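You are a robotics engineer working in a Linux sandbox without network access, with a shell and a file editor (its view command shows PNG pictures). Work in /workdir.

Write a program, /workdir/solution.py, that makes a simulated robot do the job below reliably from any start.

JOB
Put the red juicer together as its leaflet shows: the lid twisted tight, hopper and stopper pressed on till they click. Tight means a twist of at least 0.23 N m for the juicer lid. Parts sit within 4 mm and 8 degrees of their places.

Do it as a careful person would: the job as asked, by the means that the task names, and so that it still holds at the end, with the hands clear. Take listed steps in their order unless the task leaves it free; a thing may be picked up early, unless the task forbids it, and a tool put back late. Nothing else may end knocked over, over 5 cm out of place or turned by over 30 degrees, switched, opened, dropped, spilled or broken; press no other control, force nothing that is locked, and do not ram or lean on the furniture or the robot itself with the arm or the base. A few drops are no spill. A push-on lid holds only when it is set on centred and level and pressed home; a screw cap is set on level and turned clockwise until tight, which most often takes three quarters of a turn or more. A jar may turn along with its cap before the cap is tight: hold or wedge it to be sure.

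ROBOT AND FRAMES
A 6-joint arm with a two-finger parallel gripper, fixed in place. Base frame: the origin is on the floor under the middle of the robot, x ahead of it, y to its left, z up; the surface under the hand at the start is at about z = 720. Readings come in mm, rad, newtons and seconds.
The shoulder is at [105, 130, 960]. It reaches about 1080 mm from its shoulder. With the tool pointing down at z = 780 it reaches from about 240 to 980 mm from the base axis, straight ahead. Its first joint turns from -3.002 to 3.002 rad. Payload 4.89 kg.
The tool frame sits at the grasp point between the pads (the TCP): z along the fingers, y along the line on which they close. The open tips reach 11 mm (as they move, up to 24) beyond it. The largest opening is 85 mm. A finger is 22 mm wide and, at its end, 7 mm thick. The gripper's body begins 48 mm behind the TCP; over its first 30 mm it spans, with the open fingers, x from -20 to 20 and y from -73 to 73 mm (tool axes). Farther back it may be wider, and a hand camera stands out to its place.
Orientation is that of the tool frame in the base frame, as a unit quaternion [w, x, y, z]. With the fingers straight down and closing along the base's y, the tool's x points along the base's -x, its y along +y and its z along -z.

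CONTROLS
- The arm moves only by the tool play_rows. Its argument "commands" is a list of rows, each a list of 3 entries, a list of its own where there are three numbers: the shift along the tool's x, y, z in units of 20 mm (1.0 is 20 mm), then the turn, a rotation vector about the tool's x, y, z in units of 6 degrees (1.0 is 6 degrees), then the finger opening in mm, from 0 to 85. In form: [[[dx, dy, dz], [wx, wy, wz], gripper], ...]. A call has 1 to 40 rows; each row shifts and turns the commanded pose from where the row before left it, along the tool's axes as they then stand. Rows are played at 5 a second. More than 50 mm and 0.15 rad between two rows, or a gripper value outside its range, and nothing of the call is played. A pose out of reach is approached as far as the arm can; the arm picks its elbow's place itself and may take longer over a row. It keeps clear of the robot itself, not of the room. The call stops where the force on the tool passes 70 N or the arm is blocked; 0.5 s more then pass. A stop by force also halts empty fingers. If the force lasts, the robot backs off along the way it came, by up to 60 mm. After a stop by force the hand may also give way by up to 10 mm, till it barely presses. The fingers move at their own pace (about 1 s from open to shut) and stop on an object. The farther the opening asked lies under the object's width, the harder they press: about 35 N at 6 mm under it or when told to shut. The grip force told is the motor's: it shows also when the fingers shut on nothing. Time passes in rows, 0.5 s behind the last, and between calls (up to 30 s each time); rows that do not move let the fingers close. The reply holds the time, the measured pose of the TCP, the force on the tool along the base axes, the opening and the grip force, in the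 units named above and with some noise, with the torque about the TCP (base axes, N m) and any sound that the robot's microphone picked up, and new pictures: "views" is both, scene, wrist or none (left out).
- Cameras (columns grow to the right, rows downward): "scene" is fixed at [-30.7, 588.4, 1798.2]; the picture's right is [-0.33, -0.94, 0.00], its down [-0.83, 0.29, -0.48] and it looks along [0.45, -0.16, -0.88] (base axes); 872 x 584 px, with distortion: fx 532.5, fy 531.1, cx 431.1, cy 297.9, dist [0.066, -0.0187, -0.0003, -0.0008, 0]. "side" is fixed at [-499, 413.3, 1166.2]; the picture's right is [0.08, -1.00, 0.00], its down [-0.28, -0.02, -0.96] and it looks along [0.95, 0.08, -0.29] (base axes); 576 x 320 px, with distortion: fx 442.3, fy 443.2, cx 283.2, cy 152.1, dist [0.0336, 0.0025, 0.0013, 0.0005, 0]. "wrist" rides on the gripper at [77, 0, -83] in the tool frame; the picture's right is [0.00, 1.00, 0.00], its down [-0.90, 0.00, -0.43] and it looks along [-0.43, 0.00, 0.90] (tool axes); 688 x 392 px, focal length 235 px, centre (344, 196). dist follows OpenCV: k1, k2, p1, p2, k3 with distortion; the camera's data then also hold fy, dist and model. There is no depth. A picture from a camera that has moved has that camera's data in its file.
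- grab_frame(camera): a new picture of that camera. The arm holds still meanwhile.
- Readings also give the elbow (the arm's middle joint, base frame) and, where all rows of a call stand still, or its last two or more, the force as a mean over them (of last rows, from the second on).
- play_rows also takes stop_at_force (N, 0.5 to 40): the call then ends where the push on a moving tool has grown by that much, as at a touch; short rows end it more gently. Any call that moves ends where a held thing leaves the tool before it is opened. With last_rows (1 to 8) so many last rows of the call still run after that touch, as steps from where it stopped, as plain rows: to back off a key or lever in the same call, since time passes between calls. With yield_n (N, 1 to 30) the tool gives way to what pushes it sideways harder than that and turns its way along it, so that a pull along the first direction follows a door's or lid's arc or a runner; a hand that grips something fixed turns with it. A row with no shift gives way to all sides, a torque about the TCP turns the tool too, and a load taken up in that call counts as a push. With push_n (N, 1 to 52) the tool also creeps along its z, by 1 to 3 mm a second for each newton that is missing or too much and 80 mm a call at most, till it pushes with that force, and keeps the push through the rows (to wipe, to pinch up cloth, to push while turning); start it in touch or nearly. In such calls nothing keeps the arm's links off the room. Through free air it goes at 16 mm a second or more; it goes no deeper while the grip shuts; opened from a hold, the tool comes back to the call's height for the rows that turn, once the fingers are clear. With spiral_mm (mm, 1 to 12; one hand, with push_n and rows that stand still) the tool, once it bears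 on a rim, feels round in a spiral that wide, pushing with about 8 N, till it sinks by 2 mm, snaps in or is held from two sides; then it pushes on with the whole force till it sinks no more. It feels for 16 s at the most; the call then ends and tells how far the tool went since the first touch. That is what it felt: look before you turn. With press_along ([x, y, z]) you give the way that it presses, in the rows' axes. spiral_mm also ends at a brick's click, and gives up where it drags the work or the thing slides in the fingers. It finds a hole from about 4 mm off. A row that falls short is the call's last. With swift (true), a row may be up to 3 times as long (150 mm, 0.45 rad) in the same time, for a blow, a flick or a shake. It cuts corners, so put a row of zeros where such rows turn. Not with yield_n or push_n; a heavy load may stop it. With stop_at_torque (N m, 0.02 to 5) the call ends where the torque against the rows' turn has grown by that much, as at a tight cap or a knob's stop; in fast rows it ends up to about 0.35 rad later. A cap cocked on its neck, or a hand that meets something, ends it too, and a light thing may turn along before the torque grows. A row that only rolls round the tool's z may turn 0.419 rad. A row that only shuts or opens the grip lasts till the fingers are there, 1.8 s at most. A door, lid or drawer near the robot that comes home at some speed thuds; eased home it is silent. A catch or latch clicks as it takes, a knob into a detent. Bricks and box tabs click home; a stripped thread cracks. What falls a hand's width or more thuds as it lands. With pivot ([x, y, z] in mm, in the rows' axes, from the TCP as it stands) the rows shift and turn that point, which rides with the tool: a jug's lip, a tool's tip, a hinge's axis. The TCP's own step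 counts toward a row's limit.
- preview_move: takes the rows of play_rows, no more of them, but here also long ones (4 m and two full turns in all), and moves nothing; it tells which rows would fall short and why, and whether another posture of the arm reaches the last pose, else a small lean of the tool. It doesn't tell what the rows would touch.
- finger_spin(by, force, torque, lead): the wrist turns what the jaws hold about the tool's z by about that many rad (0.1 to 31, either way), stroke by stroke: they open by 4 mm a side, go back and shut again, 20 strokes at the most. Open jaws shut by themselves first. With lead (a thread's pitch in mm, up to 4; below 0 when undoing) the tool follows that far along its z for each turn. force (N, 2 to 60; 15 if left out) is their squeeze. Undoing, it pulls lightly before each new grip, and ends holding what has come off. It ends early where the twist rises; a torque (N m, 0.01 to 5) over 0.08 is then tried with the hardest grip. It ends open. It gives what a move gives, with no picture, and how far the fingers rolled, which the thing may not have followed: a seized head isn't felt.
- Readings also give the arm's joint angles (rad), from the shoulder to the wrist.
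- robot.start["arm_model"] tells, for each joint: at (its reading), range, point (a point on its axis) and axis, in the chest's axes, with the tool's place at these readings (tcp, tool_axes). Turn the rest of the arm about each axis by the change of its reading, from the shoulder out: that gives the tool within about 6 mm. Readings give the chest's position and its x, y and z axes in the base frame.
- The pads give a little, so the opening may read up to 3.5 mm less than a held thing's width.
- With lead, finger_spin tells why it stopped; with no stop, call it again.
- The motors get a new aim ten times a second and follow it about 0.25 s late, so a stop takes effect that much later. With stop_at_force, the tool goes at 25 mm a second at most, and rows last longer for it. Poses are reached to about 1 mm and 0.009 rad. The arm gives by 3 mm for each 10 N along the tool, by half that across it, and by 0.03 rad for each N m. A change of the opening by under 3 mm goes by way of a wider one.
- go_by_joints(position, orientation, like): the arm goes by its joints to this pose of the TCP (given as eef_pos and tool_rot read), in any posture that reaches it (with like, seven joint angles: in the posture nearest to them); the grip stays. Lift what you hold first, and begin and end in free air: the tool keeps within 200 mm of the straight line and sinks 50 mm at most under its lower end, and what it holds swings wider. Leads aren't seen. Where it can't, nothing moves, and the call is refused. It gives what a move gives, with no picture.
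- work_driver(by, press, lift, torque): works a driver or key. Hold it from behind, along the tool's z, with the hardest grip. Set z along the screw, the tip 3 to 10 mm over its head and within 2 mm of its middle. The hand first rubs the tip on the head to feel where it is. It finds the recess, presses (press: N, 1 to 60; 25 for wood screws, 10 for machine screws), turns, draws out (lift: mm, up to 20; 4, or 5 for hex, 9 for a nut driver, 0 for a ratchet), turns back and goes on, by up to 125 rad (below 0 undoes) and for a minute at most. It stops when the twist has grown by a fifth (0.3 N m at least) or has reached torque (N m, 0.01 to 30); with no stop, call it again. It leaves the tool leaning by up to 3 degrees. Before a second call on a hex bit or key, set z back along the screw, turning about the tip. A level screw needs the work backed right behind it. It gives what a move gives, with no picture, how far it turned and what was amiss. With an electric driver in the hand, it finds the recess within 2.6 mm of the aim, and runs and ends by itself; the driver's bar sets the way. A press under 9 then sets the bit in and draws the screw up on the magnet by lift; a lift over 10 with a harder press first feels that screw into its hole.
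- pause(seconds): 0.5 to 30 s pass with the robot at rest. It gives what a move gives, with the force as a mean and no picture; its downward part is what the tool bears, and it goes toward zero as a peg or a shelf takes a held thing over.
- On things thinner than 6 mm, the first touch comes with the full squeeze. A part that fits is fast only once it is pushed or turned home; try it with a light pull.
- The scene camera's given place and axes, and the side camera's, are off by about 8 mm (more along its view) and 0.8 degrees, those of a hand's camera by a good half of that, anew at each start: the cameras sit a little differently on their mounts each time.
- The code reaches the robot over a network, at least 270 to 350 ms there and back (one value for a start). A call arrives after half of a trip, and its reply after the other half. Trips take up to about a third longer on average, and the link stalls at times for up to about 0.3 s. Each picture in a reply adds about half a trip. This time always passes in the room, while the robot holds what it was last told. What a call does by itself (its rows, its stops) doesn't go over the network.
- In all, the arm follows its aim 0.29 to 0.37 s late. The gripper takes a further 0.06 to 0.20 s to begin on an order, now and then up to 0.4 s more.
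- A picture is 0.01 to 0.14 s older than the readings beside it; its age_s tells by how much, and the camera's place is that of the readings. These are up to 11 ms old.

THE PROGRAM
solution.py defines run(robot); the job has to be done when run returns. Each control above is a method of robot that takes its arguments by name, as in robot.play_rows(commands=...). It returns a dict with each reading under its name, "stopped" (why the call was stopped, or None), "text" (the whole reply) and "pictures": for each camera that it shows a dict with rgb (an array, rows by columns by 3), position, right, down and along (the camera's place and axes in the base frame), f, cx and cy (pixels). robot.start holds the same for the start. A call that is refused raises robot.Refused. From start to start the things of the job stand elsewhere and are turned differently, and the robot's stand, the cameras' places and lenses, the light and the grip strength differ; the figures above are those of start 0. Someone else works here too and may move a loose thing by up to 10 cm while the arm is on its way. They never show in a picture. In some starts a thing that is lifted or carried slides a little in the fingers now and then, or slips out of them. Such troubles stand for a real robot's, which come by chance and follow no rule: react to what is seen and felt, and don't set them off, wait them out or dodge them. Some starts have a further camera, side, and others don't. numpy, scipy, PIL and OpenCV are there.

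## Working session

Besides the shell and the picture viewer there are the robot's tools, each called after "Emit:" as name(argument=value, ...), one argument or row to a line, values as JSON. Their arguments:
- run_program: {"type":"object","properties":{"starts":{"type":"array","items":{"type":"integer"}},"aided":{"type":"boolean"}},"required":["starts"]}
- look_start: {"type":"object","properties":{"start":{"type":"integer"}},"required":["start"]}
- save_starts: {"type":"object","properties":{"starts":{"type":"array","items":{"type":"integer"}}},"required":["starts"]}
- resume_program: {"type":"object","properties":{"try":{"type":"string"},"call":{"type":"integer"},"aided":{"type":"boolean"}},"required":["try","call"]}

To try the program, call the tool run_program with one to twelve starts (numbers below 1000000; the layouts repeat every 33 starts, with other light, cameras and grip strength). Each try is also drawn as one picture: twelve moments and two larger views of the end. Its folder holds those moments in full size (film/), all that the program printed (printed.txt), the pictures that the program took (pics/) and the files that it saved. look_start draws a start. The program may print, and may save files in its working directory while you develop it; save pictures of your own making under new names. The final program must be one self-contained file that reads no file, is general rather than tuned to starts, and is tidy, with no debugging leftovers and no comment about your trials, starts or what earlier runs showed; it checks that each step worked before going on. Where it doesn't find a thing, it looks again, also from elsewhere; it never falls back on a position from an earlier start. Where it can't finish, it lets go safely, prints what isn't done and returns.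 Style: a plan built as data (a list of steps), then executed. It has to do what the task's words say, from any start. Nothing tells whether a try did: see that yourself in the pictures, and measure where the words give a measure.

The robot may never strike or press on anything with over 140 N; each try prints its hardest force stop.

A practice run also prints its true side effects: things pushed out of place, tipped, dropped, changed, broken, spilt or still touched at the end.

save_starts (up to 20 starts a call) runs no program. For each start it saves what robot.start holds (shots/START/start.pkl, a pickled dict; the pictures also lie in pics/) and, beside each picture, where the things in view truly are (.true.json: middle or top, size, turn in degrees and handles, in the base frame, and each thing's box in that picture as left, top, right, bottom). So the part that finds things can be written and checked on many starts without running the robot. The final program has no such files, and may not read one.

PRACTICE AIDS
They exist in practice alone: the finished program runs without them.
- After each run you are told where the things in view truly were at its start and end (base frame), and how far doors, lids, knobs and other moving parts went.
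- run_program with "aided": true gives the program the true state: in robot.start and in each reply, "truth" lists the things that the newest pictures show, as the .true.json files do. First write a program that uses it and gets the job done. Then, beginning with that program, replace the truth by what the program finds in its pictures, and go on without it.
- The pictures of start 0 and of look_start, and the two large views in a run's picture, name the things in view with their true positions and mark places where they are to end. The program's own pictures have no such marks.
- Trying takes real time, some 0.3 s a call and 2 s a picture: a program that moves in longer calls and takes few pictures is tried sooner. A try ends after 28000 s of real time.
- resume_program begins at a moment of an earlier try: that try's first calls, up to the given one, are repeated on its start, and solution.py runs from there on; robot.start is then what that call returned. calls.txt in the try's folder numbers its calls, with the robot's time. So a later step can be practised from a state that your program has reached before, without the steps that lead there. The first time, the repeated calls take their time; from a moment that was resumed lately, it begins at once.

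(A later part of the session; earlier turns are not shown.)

```bash
cd /workdir && cat src/h_job.py
```

```text
# ---------------------------------------------------------------- handling parts

class Hand:
    """Picks parts up, carries them and sets them down."""

    def __init__(self, eyes, chooser):
        self.eyes, self.chooser = eyes, chooser
        self.pilot, self.arm, self.room = eyes.pilot, eyes.arm, eyes.room
        self.name = self.grip = self.held = None   # what is held, how, and its pose in the tool frame
        self.usual = 0.0                           # how well it has matched in the fingers
        self.failed = []                           # tool poses at which a grip has failed

    def pick(self, name, grip, on_part, views):
        arm, planned = self.arm, self.room.places[name] @ on_part
        arm.opening = grip.opening
        view = self.pilot.travel(planned @ shift(z=-APPROACH), look=True)
        self.eyes.measure(name, [*views, view], start=2, twins=False)
        self.expect(name, view)
        target = self.room.places[name] @ on_part
        if length(spread_out(np.array([target - planned]), hand_skin(grip.opening))).max() > 30:
            raise Trouble(f"the {name} does not lie as it seemed to")
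        if arm.follow([arm.toward(target @ shift(z=-9))], stop_at_force=6):
            arm.follow([arm.toward(target)], look=True, stop_at_force=6)
        self.expect(name, arm.view or arm.look())
        if length(arm.tool[:3, 3] - target[:3, 3]) > 4:
            self.failed.append(target)
            raise Trouble(f"the fingers met something on their way to the {name}")
        arm.set_fingers(grip.width - 8, 4)
        if abs(arm.width - grip.width) > 3.2:
            self.failed.append(target)
            arm.set_fingers(grip.opening, 3)
            raise Trouble(f"the fingers missed the {name}")
        self.name, self.grip = name, grip
        self.held = inverse(arm.tool) @ self.room.places.pop(name)
        self.usual, arm.opening = 0.0, 0.0
        arm.follow([shift(z=10) @ arm.aim, shift(z=35) @ arm.aim], look=True)
        self.remeasure()

    def expect(self, name, view):
        shape, others = SHAPES[name], self.room.others(name)
        place = self.room.places[name]
        if fit(shape, place, [view], others, 2, (0.3,) * 6)[1] < 0.22:
            raise Trouble(f"the {name} is no longer where it was")

    def holds(self):
        return self.name is not None and self.arm.width > max(self.grip.width - 5, 1.5)

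    def remeasure(self):
        """Measure how the part sits in the fingers, where it may have slid."""
        if not self.holds():
            raise Trouble(f"the {self.name} has slipped out")
        shape, tool, views = SHAPES[self.name], self.arm.tool, [self.arm.view]
        others = [(other, place) for other, place in self.eyes.known() if length(place[:2, 3] - tool[:2, 3]) < 200]
        rock = 0.4 if self.grip.width > 15 else 2.0  # pads on both sides of a part keep it parallel
        frame, score = fit(shape, tool @ self.held, views, others, 3, (3, 1, 3, rock, 3, 2), tool[:3, :3])
        if score < max(0.85 * self.usual, 0.4):
            pads = tool @ shift(z=tip_reach(self.arm.width) - 8)
            for sunk in (0, 6, 12):
                for swung in (-24, -12, 0, 12, 24):
                    guess = shift(z=-sunk) @ pads @ turn("y", swung) @ inverse(pads) @ tool @ self.held
                    slid, slid_score = fit(shape, guess, views, others, 6, (6, 2, 6, 2 * rock, 8, 3), tool[:3, :3])
                    if slid_score > score + 0.03:
                        frame, score = slid, slid_score
        self.usual = max(self.usual, score)
        self.held = inverse(tool) @ frame
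        self.pilot.load = carry(self.held, shape.skin)

    def height(self, seat):
        return (self.arm.tool @ self.held)[2, 3] - seat.frame[2, 3]

    def over(self, seat, height):
        return shift(z=height) @ seat.frame @ inverse(self.held)

    def bring(self, seat):
        """Carry the part over its seat; gives the seat as it suits the way the part is then held."""
        for _ in range(4):
            before = self.held
            suited = self.chooser.turned(self.name, self.grip, inverse(self.held), seat)[1]
            if suited is None:
                break
            self.pilot.travel(self.over(suited, seat.entry + 16), look=True)
            self.remeasure()
            if length(carry(before, SHAPES[self.name].skin) - self.pilot.load).max() < 4:
                return suited
            seat = replace(seat, frame=suited.frame)
        raise Trouble(f"the {self.name} sits badly in the fingers")

    def lower(self, seat):
        """Set the part into its seat by touch; where it bears on a rim, feel round for the way in."""
        arm, enough = self.arm, 3.5 + 1.2 * seat.drop
        for attempt, allowed in enumerate((1.0, 1.4, 5.0)):
            arm.settle(self.over(seat, seat.entry + 3), self.held[:3, 3])
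            end = seat.drop - (4 if seat.drop < 3 else 1)
            free = arm.follow([arm.toward(self.over(seat, end))], look=True, stop_at_force=5)
            self.remeasure()
            if self.height(seat) > enough and not free:
                if attempt or not seat.keyed:
                    arm.push(-UP, 10, spiral_mm=4)
                if seat.keyed:
                    self.find_key(seat, enough)
                arm.look()
                self.remeasure()
            on_rim = seat.drop and not free and self.height(seat) > seat.entry - 2.5
            caught = on_rim and length((arm.tool @ self.held - seat.frame)[:2, 3]) > allowed
            if self.height(seat) < enough and not caught:
                if free and seat.drop:
                    arm.settle(self.over(seat, end), self.held[:3, 3], within=1.0)
                return
            arm.follow([shift(z=seat.entry + 8 - self.height(seat)) @ arm.aim], look=True)
            self.remeasure()
        raise Trouble(f"the {self.name} does not go into its place")

    def find_key(self, seat, enough):
        """Turn the part bit by bit under a light push, till it sinks over the flats of the shaft."""
        arm, first, stops = self.arm, self.height(seat), 0
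        ends = np.array([about(arm.tool @ self.held, degrees) @ inverse(self.held) for degrees in (70, -70)])
        way = 1 - 2 * self.chooser.costs(ends, hand_skin(self.grip.width), self.name, 0).argmin()
        for _ in range(12):
            if self.height(seat) < enough or stops > 3 or not self.holds():
                break
            sinking = self.height(seat) < first - 3
            degrees = way * (3 if sinking else 7)
            arm.push(-UP, 9, [about(arm.aim @ self.held, degrees * min(share, 1)) @ inverse(self.held)
                              for share in np.arange(1, 8) / 3], stop_at_torque=0.2)
            if arm.stopped or sinking:  # it has caught the flats already
                way, stops = -way, stops + 1

    def lay_down(self):
        """Lower the part, however it is held, till it touches, and let it go."""
        arm = self.arm
        arm.follow([shift(z=self.room.board - arm.aim[2, 3]) @ arm.aim], stop_at_force=4)
        self.let_go()

    def let_go(self):
        self.room.places[self.name] = self.arm.tool @ self.held
        self.arm.set_fingers(self.grip.release, 3)
        self.forget()
        self.withdraw()

    def forget(self):
        self.name, self.pilot.load = None, np.zeros((0, 3))

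    def withdraw(self):
        """Draw the empty fingers back till they can open wide."""
        arm, hand = self.arm, hand_skin(85)
        poses = [arm.aim @ shift(z=-distance) for distance in range(15, 100, 15)]
        poses = [tool for tool in poses if self.pilot.kinematics.margin(tool) > -5] or poses[:1]
        gaps = self.room.clearance(spread_out(np.array(poses), hand), enough=10).min(axis=1)
        arm.follow([poses[np.argmax(gaps + 0.01 * (np.arange(len(poses)) > 1))]], stop_at_force=12)
        arm.opening = 85.0


# ---------------------------------------------------------------- the job

TWIST = 0.35  # N m; the lid has to take 0.23


@dataclass
class Step:
    part: str
    onto: str
    at: tuple          # where the part's foot ends, in the frame of what takes it
    entry: float       # how far above that the two first meet
    drop: float = 0.0  # how far above that the fingers let go at the least
    finish: str = ""   # "key", "twist", "press", or "tap" should it hang askew
    spread: int = 0    # the opening of the fingers that press or tap


PLAN = [
    Step("pulp cup", "base", (-POCKET, 0, 10), entry=4),
    Step("juice jug", "base", (POCKET, 0, 10), entry=4),
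    Step("froth sieve", "juice jug", (0, 0, 76), entry=13),
    Step("bowl", "base", (0, 0, 135), entry=40),
    Step("hub seal", "bowl", (0, 0, 5), entry=11, drop=8, finish="tap", spread=26),
    Step("wiper frame", "bowl", (0, 0, 4.5), entry=64, drop=18),
    Step("strainer", "bowl", (0, 0, 5), entry=63),
    Step("auger", "bowl", (0, 0, 16), entry=64, finish="key"),
    Step("lid", "bowl", (0, 0, 57), entry=12, finish="twist"),
    Step("hopper", "lid", (0, 0, 71.5), entry=14, finish="press", spread=85),
    Step("pusher", "hopper", (0, 0, -31), entry=50),
    Step("stopper", "bowl", (SPOUT_HOLE, 0, 10.5), entry=8, finish="press"),
]
LAST_LOOK = [step for step in PLAN if step.part in ("pulp cup", "froth sieve")]  # they lie loose under the work


class Fitter:
    """Carries out the steps of the plan."""

    def __init__(self, robot):
        self.arm, self.room = Arm(robot), Room()
        self.pilot = Pilot(self.arm, self.room)
        self.eyes, self.chooser = Eyes(self.pilot), Chooser(self.room, self.arm.kinematics)
        self.hand = Hand(self.eyes, self.chooser)
        self.left, self.shut_in = list(PLAN), []

    def seat(self, step):
        onto = levelled(SHAPES[step.onto], self.room.places[step.onto])
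        return Seat(onto @ shift(*step.at), step.entry, step.drop, SHAPES[step.part].repeats, step.finish == "key")

    def take_stock(self):
        """Find the parts, and note those that the growing juicer would shut in."""
        for survey in 2 * SURVEYS:
            if any(step.part not in self.room.places for step in PLAN):
                self.eyes.survey([name for name in SHAPES if name not in self.room.places], *survey)
        now = dict(self.room.places)
        base = now["base"][:2, 3]
        behind = [name for name, place in now.items() if place[:2, 3] @ unit(base) > length(base) - 100]
        for step in PLAN:
            seat = self.seat(step)
            if step.part in behind and not self.chooser.choose(step.part, seat):
                self.shut_in.append(step.part)
            self.room.places[step.part] = seat.frame
        self.room.places = now

    def clear_ahead(self):
        """Bring those parts forward, as soon as they can be gripped."""
        for name in list(self.shut_in):
            if name not in self.room.places or self.way_aside(name):
                self.set_aside(name, self.eyes.locate(name))

    def spare_seats(self, name):
        """Free places on the board before the juicer, with the part upright or else on its side."""
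        shape, base = SHAPES[name], self.room.bench
        spots = np.array([carry(base, (along, -195 + shape.radius + behind, 0))
                          for along in range(-400, 401, 20) for behind in (5, 25, 45, 65)])
        gaps = self.room.clearance(spots + 12 * UP, skip=(name,), floor=-np.inf, enough=shape.radius + 80)
        worth = gaps - 0.1 * np.abs(length(spots[:, :2]) - 620)
        chosen = []
        for index in np.argsort(-worth):
            if gaps[index] > shape.radius + 15 and all(length(spots[index] - spot) > 90 for spot in chosen):
                chosen.append(spots[index])
        for rest in sorted(shape.rests()[:-1], key=lambda rest: angle(rest[:3, 2], UP)):
            for spot in chosen[:3]:
                yield Seat(shift(*spot) @ shift(*-carry(rest, shape.middle)[:2]) @ rest, entry=2)

    def way_aside(self, name):
        """A grip and a free place that suit each other; None if there are none."""
        choices = (self.chooser.choose(name, seat, self.hand.failed, among)
                   for among in (GRIPS[name], awkward(GRIPS[name])) for seat in self.spare_seats(name))
        return next(filter(None, choices), None)

    def set_aside(self, name, views):
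        """Stand a part where it can be gripped better, or else a loose part that is in the way of that."""
        if choice := self.way_aside(name):
            return self.move(name, choice, views, choice[2])
        places = self.room.places
        for other in [step.part for step in self.left if step.part != name and step.part in places]:
            if length(places[other][:2, 3] - places[name][:2, 3]) < 220:
                place = places.pop(other)
                helps = self.way_aside(name)
                places[other] = place
                if helps and self.way_aside(other):
                    return self.set_aside(other, self.eyes.locate(other))
        raise Trouble(f"the {name} can't be gripped where it lies")

    def move(self, name, choice, views, seat):
        grip, on_part, suited = choice
        self.hand.pick(name, grip, on_part, views)
        self.hand.lower(self.hand.bring(replace(seat, frame=suited.frame)))
        self.hand.let_go()
        self.shut_in = [other for other in self.shut_in if other != name]

    def sits(self, step):
        """Whether the part, as last measured, lies in its seat."""
        shape, seat = SHAPES[step.part], self.seat(step)
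        error = inverse(seat.frame) @ self.room.places[step.part]
        off = carry(error, shape.middle) - shape.middle
        turned = (heading(error[:3, 0]) + shape.repeats / 2) % shape.repeats - shape.repeats / 2 if shape.repeats else 0
        if step.finish == "press" and self.arm.clicked:
            return length(off) < 7
        return length(off[:2]) < 3.6 and abs(off[2]) < 3.5 and angle(error[:3, 2], UP) < 5 and abs(turned) < 6

    def near(self, step, beside, lean):
        """Whether the part is on or over its seat, to within so many mm and degrees."""
        place = self.room.places[step.part]
        return length((place - self.seat(step).frame)[:2, 3]) < beside and angle(place[:3, 2], UP) < lean

    def look(self, step):
        """Find the part. If it seems to lie just beside its seat, measure anew what takes it."""
        views = self.eyes.locate(step.part)
        if self.near(step, 12, 12) and not self.sits(step):
            self.eyes.follow_up(step.onto, views)
        return views

    def carry_out(self, step):
        name = step.part
        self.clear_ahead()
        views = self.look(step)
        if step.finish == "tap" and self.near(step, 5, 35) and not self.sits(step):
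            views = self.press(step, (8,))
        if not self.sits(step):
            if name == "stopper":
                self.aim_at_spout()
            for left in (3, 2, 1, 0):
                if choice := self.chooser.choose(name, self.seat(step), self.hand.failed):
                    break
                if not left:
                    raise Trouble(f"no grip on the {name} suits its place")
                self.set_aside(name, views)
                views = self.eyes.locate(name)
            self.arm.clicked = False
            self.move(name, choice, views, self.seat(step))
            self.room.places[name] = self.nearest_seat(step)
            self.look(step)
        if step.finish == "press" and not self.arm.clicked and self.near(step, 4, 8):
            self.press(step, (12, 20, 30))
        if not self.sits(step):
            raise Trouble(f"the {name} does not sit in its place")
        if step.finish == "twist":
            self.twist(step)

    def nearest_seat(self, step):
        """The seat's pose, turned as the part was when it was let go."""
        frame = self.seat(step).frame
        return about(frame, heading(self.room.places[step.part][:3, 0]) - heading(frame[:3, 0]))

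    def aim_at_spout(self):
        """Measure anew how the bowl is turned, which the lid's twist may have changed."""
        shape, bowl = SHAPES["bowl"], self.room.places["bowl"]
        hole = carry(bowl, (SPOUT_HOLE, 0, 18))
        views = [self.pilot.look_at(hole, 150, -bowl[:3, :3] @ (0.5, side, 1)) for side in (-0.3, 0.3)]
        spout = replace(shape, edges=shape.edges[shape.edges[:, 0] > 66], flanks=())
        frame, score = fit(spout, bowl, views, self.room.others("bowl"), 5, (2, 2, 1, 0.02, 0.02, 2))
        if score > 0.25:
            self.room.places["bowl"] = frame

    def twist(self, step):
        arm, lid = self.arm, self.room.places[step.part]
        arm.opening = 64.0
        tool = arm.kinematics.tool(carry(lid, (0, 0, 58 + tip_reach(46))), -UP, -60)
        self.pilot.travel(tool @ shift(z=-APPROACH))
        arm.follow([arm.toward(tool @ shift(z=-5))], stop_at_force=6)
        arm.settle(tool, (0, 0, 0), within=0.7)
        tight = any(arm.twist(TWIST)[1] for _ in range(3)) and arm.twist(TWIST)[1]
        self.hand.withdraw()
        self.look(step)
        if not (tight and self.sits(step)):
            raise Trouble(f"the {step.part} is not tight")

    def press(self, step, forces):
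        """Press on a part from above, on its higher side and ever harder, till it clicks; gives new views of it."""
        arm, place = self.arm, self.room.places[step.part]
        arm.opening = step.spread
        top = carry(place, (0, 0, SHAPES[step.part].height))
        tools = np.array([shift(*top) @ turn("z", yaw) @ turn("y", 180 + lean) @ shift(z=-tip_reach(step.spread))
                          for lean in ([0] if step.spread else [12, 24, 36]) for yaw in range(0, 360, 15)])
        costs = self.chooser.costs(shift(z=2) @ tools, hand_skin(step.spread), step.part, 25)
        costs += 60 * np.abs(tools[:, :2, 0] @ place[:2, 2])
        if np.isinf(costs.min()):
            raise Trouble(f"the {step.part} can't be reached for pressing")
        self.pilot.travel(shift(z=25) @ tools[costs.argmin()])
        arm.follow([arm.toward(shift(z=-4) @ tools[costs.argmin()])], stop_at_force=4)
        for force in forces:
            if not arm.clicked:
                arm.push(-UP, force)
        arm.follow([shift(z=30) @ arm.aim])
        self.hand.withdraw()
        return self.look(step)

    def put_back(self, upright):
        """Take the held part to a free place, and stand it up there if that is asked and can be done."""
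        hand = self.hand
        self.arm.follow([shift(z=10) @ self.arm.aim], look=True)
        hand.remeasure()
        seats = list(self.spare_seats(hand.name))
        if not seats:
            raise Trouble(f"there is no place to put the {hand.name} down")
        for seat in seats if upright else ():
            if self.chooser.turned(hand.name, hand.grip, inverse(hand.held), seat)[1]:
                hand.lower(hand.bring(seat))
                return hand.let_go()
        over = self.arm.kinematics.tool(seats[0].frame[:3, 3] + (SHAPES[hand.name].reach + 40) * UP, -UP, 0)
        self.pilot.travel(over @ shift(*-self.pilot.load.mean(axis=0)))
        hand.lay_down()

    def recover(self, first):
        """Get the hand empty and clear after a mishap."""
        hand = self.hand
        if hand.holds():
            self.put_back(upright=first)
        elif hand.name:
            name, below = hand.name, (self.arm.tool @ hand.held)[:3, 3] * (1, 1, 0) + self.room.board * UP
            hand.forget()
            hand.withdraw()
            self.eyes.locate(name, below)
        else:
            hand.withdraw()

    def persist(self, action, tries=7):
        """Do something, and after a mishap tidy up and do it again."""
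        for left in range(tries - 1, -1, -1):
            try:
                return action()
            except Trouble as trouble:
                print(trouble)
                for attempt in range(3):
                    try:
                        self.recover(first=not attempt)
                        break
                    except Trouble as further:
                        print(further)
                if not left or self.hand.name:
                    raise

    def retire(self):
        """Set down what is still held, and take the hand up and away from the juicer."""
        if self.hand.holds():
            self.hand.lay_down()
        self.pilot.travel(self.arm.kinematics.tool(np.array([450, 0, self.room.board + 380]), -UP, 0))


def run(robot):
    fitter = Fitter(robot)
    left = fitter.left
    try:
        fitter.persist(fitter.eyes.find_base, tries=2)
        fitter.persist(fitter.take_stock, tries=2)
        for steps in (PLAN, LAST_LOOK):
            left[:] = steps
            while left:
                fitter.arm.clicked = False
                fitter.persist(lambda: fitter.carry_out(left[0]))
                left.pop(0)
    except Trouble as trouble:
        print(f"Giving up: {trouble}.")
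    try:
        fitter.retire()
    except Trouble as trouble:
        print(f"The hand is not clear: {trouble}.")
    print("Not done: " + ", ".join(step.part for step in left) if left else "The juicer is put together.")
```

```bash
cd /workdir && cat src/c_find.py; cat src/b_sight.py
```

```text
# ---------------------------------------------------------------- finding things

COLOURS = {  # ranges of hue (degrees), saturation and brightness
    "red": ((-14, 16), (0.45, 2), (0.1, 2)),
    "orange": ((17, 58), (0.6, 2), (0.3, 2)),
    "amber": ((22, 52), (0.57, 2), (0.25, 2)),
    "dark": ((-999, 999), (-1, 0.7), (-1, 0.36)),
    "grey": ((-999, 999), (-1, 0.4), (-1, 0.6)),
    "clear": ((-999, 999), (-1, 0.45), (0.27, 2)),
    "white": ((-999, 999), (-1, 0.33), (0.3, 2)),
    "print": ((-999, 999), (-1, 0.33), (0.6, 2)),
}


def has_colour(rgb, colour, pale=0.0):
    """How well each pixel fits a colour, from 0 to 1; it may be less saturated by `pale`."""
    hsv = cv2.cvtColor(rgb.astype(np.float32) / 255, cv2.COLOR_RGB2HSV)
    hsv[..., 0] = (hsv[..., 0] + 180) % 360 - 180
    hsv[..., 1] *= 1 + 10 * np.maximum(hsv[..., 2] - 0.92, 0)  # bright light bleaches
    low, high = np.array(COLOURS[colour], np.float32).T
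    low[1] -= pale
    return np.clip(0.5 + np.minimum(hsv - low, high - hsv) / np.float32([8, 0.14, 0.12]), 0, 1).min(axis=-1)


def colour_share(shape, frame, paint, views, others=()):
    """The share of a shape's painted points that show their colour; those seen at a slant count less."""
    (colour, points), found, expected = paint, 0.05, 0.1
    for view in views:
        shown = view.visible(shape, frame, points, others)[:, :3]
        if len(shown):
            toward = unit(carry(inverse(frame), view.camera[:3, 3]) - shown)
            weights = 0.05 + np.clip(shape.distance(shown + 6 * toward) / 6, 0, 1) ** 2
            found += has_colour(sample(view.rgb, view.project(carry(frame, shown))[None]), colour, 0.05)[0] @ weights
            expected += weights.sum()
    return found / expected


def likeness(shape, frame, views, others=()):
    """How well the pictures show a shape at a pose, by edges and colour: over 0.4 or so if it is there."""
    return agreement(shape, frame, views, others) * min(1.0, 0.3 + 1.2 * colour_share(shape, frame, shape.paint,
                                                                                      views, others))


class Sweep:
    """What the pictures show on level planes over a patch of the table, for shapes up to `rise` above it."""

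    CELL, LAYER = 2.0, 8.0
    DEPTH, BORDER = 19, 60  # how many layers and cells a shape may reach

    def __init__(self, views, middle, half, rise=0.0):
        self.views, self.colours = views, {}
        self.corner = middle @ shift(-half[0], -half[1])
        self.size = (int(rise / self.LAYER) + 1, *(int(2 * side / self.CELL) for side in half[::-1]))
        pictures = [cv2.GaussianBlur(view.rgb, (3, 3), 0.6) for view in views]
        self.edges = self.volume(pictures, self.doubled, 2)

    @staticmethod
    def doubled(picture, view):
        """The direction of a picture's edges as a doubled angle, whatever their contrast."""
        xx, xy, yy = cv2.split(edge_tensor(picture, view.grain, shadows=4))
        return np.array([xx - yy, 2 * xy]) / (cv2.dilate(xx + yy, np.ones((5, 5))) + 1.5)

    def volume(self, images, feature, count):
        """A feature of the views' images on all planes, as a mean over the views that show each cell."""
        lifts, height, width = self.size
        volume = np.zeros((count, lifts + self.DEPTH, height + 2 * self.BORDER, width + 2 * self.BORDER), np.float32)
        for index in range(volume.shape[1]):
            plane = self.corner @ shift(z=index * self.LAYER) @ np.diag([self.CELL, self.CELL, 0, 1])[:, [0, 1, 3]]
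            sums, weights = np.zeros((count, height, width), np.float32), np.float32(0.3)
            for view, image in zip(self.views, images):
                shown = view.laid_flat(view.free, plane, (width, height))
                if shown.any():
                    sums += shown * feature(view.laid_flat(image, plane, (width, height)), view)
                    weights = weights + shown
            for part, inner in zip(sums / weights, volume[:, index, self.BORDER:-self.BORDER, self.BORDER:]):
                inner[:, :width] = cv2.GaussianBlur(part, (0, 0), 1.2)
        return volume

    def colour(self, name):
        if name not in self.colours:
            images = [has_colour(view.rgb, name) for view in self.views]
            self.colours = {name: self.volume(images, lambda image, view: image, 1)[0]}
        return self.colours[name]

    def gather(self, volume, points, weights):
        """For each cell, the weighted sum of a volume at points round it."""
        steps = np.rint(points[:, ::-1] / (self.LAYER, self.CELL, self.CELL)).astype(int)
        steps = np.clip(steps + (0, self.BORDER, self.BORDER), 0, np.subtract(volume.shape, self.size))
        steps, index = np.unique(steps, axis=0, return_inverse=True)
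        total = np.zeros(self.size, np.float32)
        for step, weight in zip(steps, np.bincount(index.ravel(), weights).astype(np.float32)):
            if abs(weight) > 0.1:
                total += weight * volume[tuple(map(slice, step, step + self.size))]
        return total

    def template(self, shape, rest, samples):
        """Samples of a resting shape, with the share of views from above that show each."""
        back = inverse(rest)
        eyes = [(170 * np.cos(t), 170 * np.sin(t), 380) for t in np.arange(6) * np.pi / 3]
        weights = np.mean([~shape.hides(samples[:, :3], carry(back, eye), True) for eye in eyes], axis=0)
        return carry(rest, samples[:, :3]), samples[:, 3:] @ rest[:3, :3].T, weights

    def guesses(self, shape, rest):
        """The poses at which a shape that rests in this way fits, the best first."""
        rest = shift(*-carry(rest, shape.middle)[:2]) @ rest
        points, along, weights = self.template(shape, rest, shape.outline(carry(inverse(rest), (1, 1, 900))))
        weights = weights * (np.abs(along[:, 2]) < 0.6)
        painted, _, shown = self.template(shape, rest, shape.paint[1])
        upright = abs(rest[2, 2]) > 0.99
        yaws = np.arange(0, (shape.repeats or 1) if upright else 360, 12 if upright else 18)
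        maps = np.zeros((len(yaws), *self.size), np.float32)
        for yaw, scores in zip(yaws, maps):
            doubled = 2 * (np.arctan2(along[:, 1], along[:, 0]) + np.radians(yaw + 90))
            edges = sum(self.gather(volume, carry(turn("z", yaw), points), weights * part)
                        for volume, part in zip(self.edges, (np.cos(doubled), np.sin(doubled))))
            colour = self.gather(self.colour(shape.paint[0]), carry(turn("z", yaw), painted), shown)
            scores[:] = edges / weights.sum() * (0.15 + (colour + 0.01) / (shown.sum() + 0.02))
        tops = maximum_filter(maps, (len(yaws) if upright else 5, 3, 15, 15), mode=["wrap"] + 3 * ["nearest"])
        peaks = (maps == tops) & (maps > 0)
        for index, lift, row, column in np.argwhere(peaks)[np.argsort(-maps[peaks])][:300]:
            place = shift(column * self.CELL, row * self.CELL, lift * self.LAYER)
            yield self.corner @ place @ turn("z", yaws[index]) @ rest


def apart(shape, frame, others):
    """Whether a shape would lie neither within one of the others, nor round it, nor through it."""
    middle, skin = carry(frame, shape.middle), carry(frame, shape.skin)
    return all(length((middle - carry(place, other.middle))[:2]) > 0.6 * max(shape.radius, min(other.radius, 64))
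               and np.mean(other.distance(carry(inverse(place), skin)) < 0) < 0.07 for other, place in others
               if length(middle - carry(place, other.middle)) < shape.reach + other.reach)


def lodged(shape, frame, others):
    """Whether a shape would rest on the others or in them, neither floating nor sunk into their walls."""
    skin = carry(frame, shape.skin[::2])
    gaps = np.min([0 * skin[:, 0] + 99, *(other.distance(carry(inverse(place), skin)) for other, place in others)], 0)
    return gaps.min() < 8 and np.mean(gaps < -6) < 0.05


def best_views(views, shape, frame, count=4):
    """The views that show most of a shape, from nearest."""
    points = carry(frame, shape.edges[::3, :3])
    worth = [view.shows(points).mean() ** 2 / length(view.camera[:3, 3] - frame[:3, 3]) for view in views]
    return [views[index] for index in np.argsort(worth)[::-1][:count] if worth[index] > 0]


def search(shape, sweep, possible, others=(), count=3, rests=None, start=7.0):
    """The `possible` pose that suits a shape best, with its likeness. Guesses may be off by `start` mm."""
    found = [(None, 0.0)]

    def guesses():
        for rest in rests or shape.rests():
            ranked = (guess for guess in sweep.guesses(shape, rest) if possible(shape, guess, others))
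            yield from ((guess, start) for guess in islice(ranked, count if abs(rest[2, 2]) > 0.99 else 2 * count))
        dice = np.random.default_rng(0)
        for frame, score in count * found[:5]:  # near misses are shaken up
            if score > 0.12:
                jolt = pose(shape.middle + dice.normal(0, 0.15 * shape.reach, 3), spin(dice.normal(0, 0.2, 3)))
                yield frame @ jolt @ shift(*-shape.middle), max(start, 0.25 * shape.reach)

    for guess, error in guesses():
        views = best_views(sweep.views, shape, guess)
        near = [(other, place) for other, place in others if length(place[:2, 3] - guess[:2, 3]) < 300]
        if views:
            pixels = error * views[0].focal / length(views[0].camera[:3, 3] - guess[:3, 3])
            frame = fit(shape, guess, views, near, pixels, slack=(9, 9, 6, 12, 12, 15))[0]
            if possible(shape, frame, near):
                found.append((frame, likeness(shape, frame, views, near) * (1.0 if frame[2, 2] > 0.95 else 0.88)))
                found.sort(key=lambda entry: -entry[1])
        if found[0][1] > 0.5:
            break
    return found[0]


# ---------------------------------------------------------------- pictures

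LENS = np.array([77.0, 0.0, -83.0])                                          # in the tool frame
LENS_AXES = np.array([[0, -0.9028, -0.4301], [1, 0, 0], [0, -0.4301, 0.9028]])  # right, down, along


def edge_tensor(rgb, grain=0.0, shadows=0.0):
    """Products xx, xy, yy of the colour gradients, in units of a faint edge that stands out from the grain.

    Slopes that are wider than `shadows` pixels are left out.
    """
    image = rgb.astype(np.float32)
    image = 13 * np.sqrt(image + 6) - 7 * np.sqrt(259 - image)
    if shadows:
        image = 1.3 * (image - cv2.GaussianBlur(image, (0, 0), shadows))
    gx, gy = cv2.Scharr(image, -1, 1, 0, scale=1 / 32), cv2.Scharr(image, -1, 0, 1, scale=1 / 32)
    mean = np.full((1, 3), 1 / 3 / (1.5 + 1.5 * grain) ** 2, np.float32)
    return cv2.merge([cv2.transform(product, mean) for product in (gx * gx, gx * gy, gy * gy)])


def sample(image, pixels):
    pixels = pixels.astype(np.float32)
    return cv2.remap(image, pixels[..., 0], pixels[..., 1], cv2.INTER_LINEAR, borderMode=cv2.BORDER_REPLICATE)


class View:
    """A picture of the hand camera. `mount` is the camera's pose on the tool, shared by all views."""

    def __init__(self, picture, position, opening, mount):
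        axes = np.array([picture["right"], picture["down"], picture["along"]], float).T
        self.tool = pose(position, Rotation.from_matrix(axes @ LENS_AXES.T).as_matrix())
        self.rgb, self.opening, self.mount = picture["rgb"], opening, mount
        self.focal = picture["f"]
        self.centre = np.array([picture["cx"], picture["cy"]]) - 0.5
        self.size = np.array(self.rgb.shape[1::-1])
        self.grain = 1.5 * np.sqrt(np.percentile(edge_tensor(self.rgb)[::3, ::3, ::2].sum(axis=-1), 35))
        self.tensor = edge_tensor(self.rgb, self.grain)
        self.burnt = cv2.erode(np.uint8(cv2.blur(self.rgb, (3, 3)).min(axis=-1) > 248), np.ones((3, 3)))
        self.free = self.mask()

    @property
    def camera(self):
        return self.tool @ self.mount

    def pixels(self, local):
        return local[..., :2] / np.maximum(local[..., 2:], 1) * self.focal + self.centre

    def project(self, points):
        return self.pixels(carry(inverse(self.camera), points))

    def laid_flat(self, image, plane, size):
        """An image of this view as it falls on a plane, which is given as a map from (column, row, 1)."""
        into = (inverse(self.camera) @ plane)[:3]
        lens = np.array([[self.focal, 0, self.centre[0]], [0, self.focal, self.centre[1]], [0, 0, 1]])
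        flat = cv2.warpPerspective(image, lens @ into, size, flags=cv2.INTER_LINEAR | cv2.WARP_INVERSE_MAP,
                                   borderMode=cv2.BORDER_REPLICATE)
        flat[into[2, 1] * np.arange(size[1])[:, None] + into[2, 2] < -into[2, 0] * np.arange(size[0])] = 0
        return flat

    def mask(self):
        """The pixels that show neither the hand nor the picture's border."""
        mask = np.pad(np.ones(self.size[::-1] - 8, np.uint8), 4)
        for corners in hand_pieces(self.opening)[:-3]:
            pixels = self.pixels(carry(inverse(self.mount), corners.reshape(-1, 3)))
            hull = cv2.convexHull(np.clip(pixels + 0.5, -5000, 5000).astype(np.int32))
            cv2.fillConvexPoly(mask, hull, 0)
            cv2.polylines(mask, [hull], True, 0, 6)
        return mask

    def shows(self, points):
        """Which points lie in the picture and not behind the hand."""
        columns, rows = np.clip(self.project(points) + 0.5, 0, self.size - 1).astype(int).T
        return self.free[rows, columns] > 0

    def visible(self, shape, frame, samples, others):
        """Those of a shape's samples that the picture can show."""
        eye = self.camera[:3, 3]
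        samples = samples[self.shows(carry(frame, samples[:, :3]))]
        for other, place in [(shape, frame), *others]:
            back = inverse(place)
            samples = samples[~other.hides(carry(back @ frame, samples[:, :3]), carry(back, eye), other is shape)]
        return samples

    def edges(self, shape, frame, others):
        return self.visible(shape, frame, shape.outline(carry(inverse(frame), self.camera[:3, 3])), others)

    def match(self, edges, frame, spread):
        """Look across each edge sample for the picture's edges, within about `spread` pixels.

        Gives the samples in the camera's frame, the change of their pixel offset per mm that they
        move, the offsets to the edges found and how clear those are (0 to 1).
        """
        into = inverse(self.camera) @ frame
        local = carry(into, edges[:, :3])
        pixels = self.pixels(local)
        along = unit(self.pixels(local + 0.2 * edges[:, 3:] @ into[:3, :3].T) - pixels)
        nx, ny = -along[:, 1:], along[:, :1]
        stride = max(0.7, spread / 5)
        count = int(2.5 * spread / stride) + 2
        steps = np.arange(-count, count + 1) * stride
        xx, xy, yy = np.moveaxis(sample(self.tensor, pixels[:, None] + steps[:, None] * np.c_[nx, ny][:, None]), -1, 0)
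        across = np.maximum(xx * nx * nx + 2 * xy * nx * ny + yy * ny * ny, 0)
        size = np.sqrt(across)
        before, peak, after = size[:, :-2], size[:, 1:-1], size[:, 2:]
        offsets = steps[1:-1] + stride * np.clip((after - before) / (2 * (2 * peak - before - after) + 1e-6), -1, 1)
        aligned = (across / (xx + yy + 1e-3))[:, 1:-1] ** 4
        weights = ((peak > before) & (peak >= after)) * aligned * peak ** 2 / (peak ** 2 + 1.5)
        weights = weights * np.exp(-0.5 * (offsets / spread) ** 2)
        pull = weights ** 2 * np.sqrt(np.minimum(peak, 8))
        offset = np.sum(pull * offsets, axis=1) / (pull.sum(axis=1) + 1e-9)
        depth = np.maximum(local[:, 2:], 1)
        slope = np.c_[nx, ny, -(nx * local[:, :1] + ny * local[:, 1:2]) / depth] * self.focal / depth
        return local, slope, offset, weights.max(axis=1)


# ---------------------------------------------------------------- fitting a shape to pictures

LOOSE = (30, 30, 30, 30, 30, 30)


def fit(shape, frame, views, others=(), start=8.0, slack=LOOSE, slack_axes=None, calibrate=False):
    """Move a shape till its edges lie on those of the pictures; gives its pose and the match (0 to 1).

    `start` is how many pixels it may be off. `slack` tells how far it is likely to shift along (mm)
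    and turn about (degrees) the base's axes, or `slack_axes`. With `calibrate`, the camera's mount
    is corrected as well.
    """
    first = frame
    axes = np.eye(3) if slack_axes is None else slack_axes
    prior = 1 / np.square(np.r_[slack[:3], np.radians(slack[3:]), [8] * 3, [0.012] * 3])
    free = 12 if calibrate else 6
    moved = np.zeros(12)
    spreads = np.r_[np.geomspace(max(start, 1.0), 0.9, 3 + int(3 * np.log2(max(start, 1.0)))), 0.8, 0.8]
    for index, spread in enumerate(spreads):
        if index % 4 == 0:
            edges = [view.edges(shape, frame, others) for view in views]
        pivot = carry(frame, shape.middle)
        matrix, vector = np.diag(prior), -prior * moved
        for view, seen in zip(views, edges):
            if len(seen) < 5:
                continue
            local, slope, offset, weight = view.match(seen, frame, spread)
            world = slope @ view.camera[:3, :3].T
            lever = carry(frame, seen[:, :3]) - pivot
            rows = np.hstack([world @ axes, np.cross(lever, world) @ axes, -slope, -np.cross(local, slope)])
            weight = weight / (4 + spread ** 2)
            matrix += rows.T @ (rows * weight[:, None])
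            vector += rows.T @ (offset * weight)
        step = np.zeros(12)
        step[:free] = np.linalg.solve(matrix[:free, :free], vector[:free])
        moved += step
        frame = shift(*(pivot + axes @ step[:3])) @ pose(axes=spin(axes @ step[3:6])) @ shift(*-pivot) @ frame
        if calibrate:
            views[0].mount[:] = views[0].mount @ pose(step[6:9], spin(step[9:]))
    if not shape.repeats:  # its turn about its own axis can't be seen, and stays as it was
        frame[:3, :3] = swing(first[:3, 2], frame[:3, 2]) @ first[:3, :3]
    return frame, agreement(shape, frame, views, others)


def agreement(shape, frame, views, others=()):
    """The share of a shape's edges that the pictures show where they should be; one direction alone counts little.

    Of a white thing, few edges are expected where the picture is burnt out.
    """
    found, expected = 0.0, min(15.0, 0.1 * len(shape.edges))
    for view in views:
        seen = view.edges(shape, frame, others)
        if len(seen) >= 5:
            local, slope, _, weight = view.match(seen, frame, 0.9)
            due = 1 - 0.85 * (shape.paint[0] == "white") * sample(view.burnt, view.pixels(local)[None])[0]
            normals = unit(slope[:, :2])
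            shown, whole = (np.linalg.det(normals.T @ (normals * share[:, None]) + 0.2 * np.eye(2))
                            for share in (weight, due))
            found += due.sum() * np.sqrt(shown / whole)
            expected += due.sum()
    return found / expected
```

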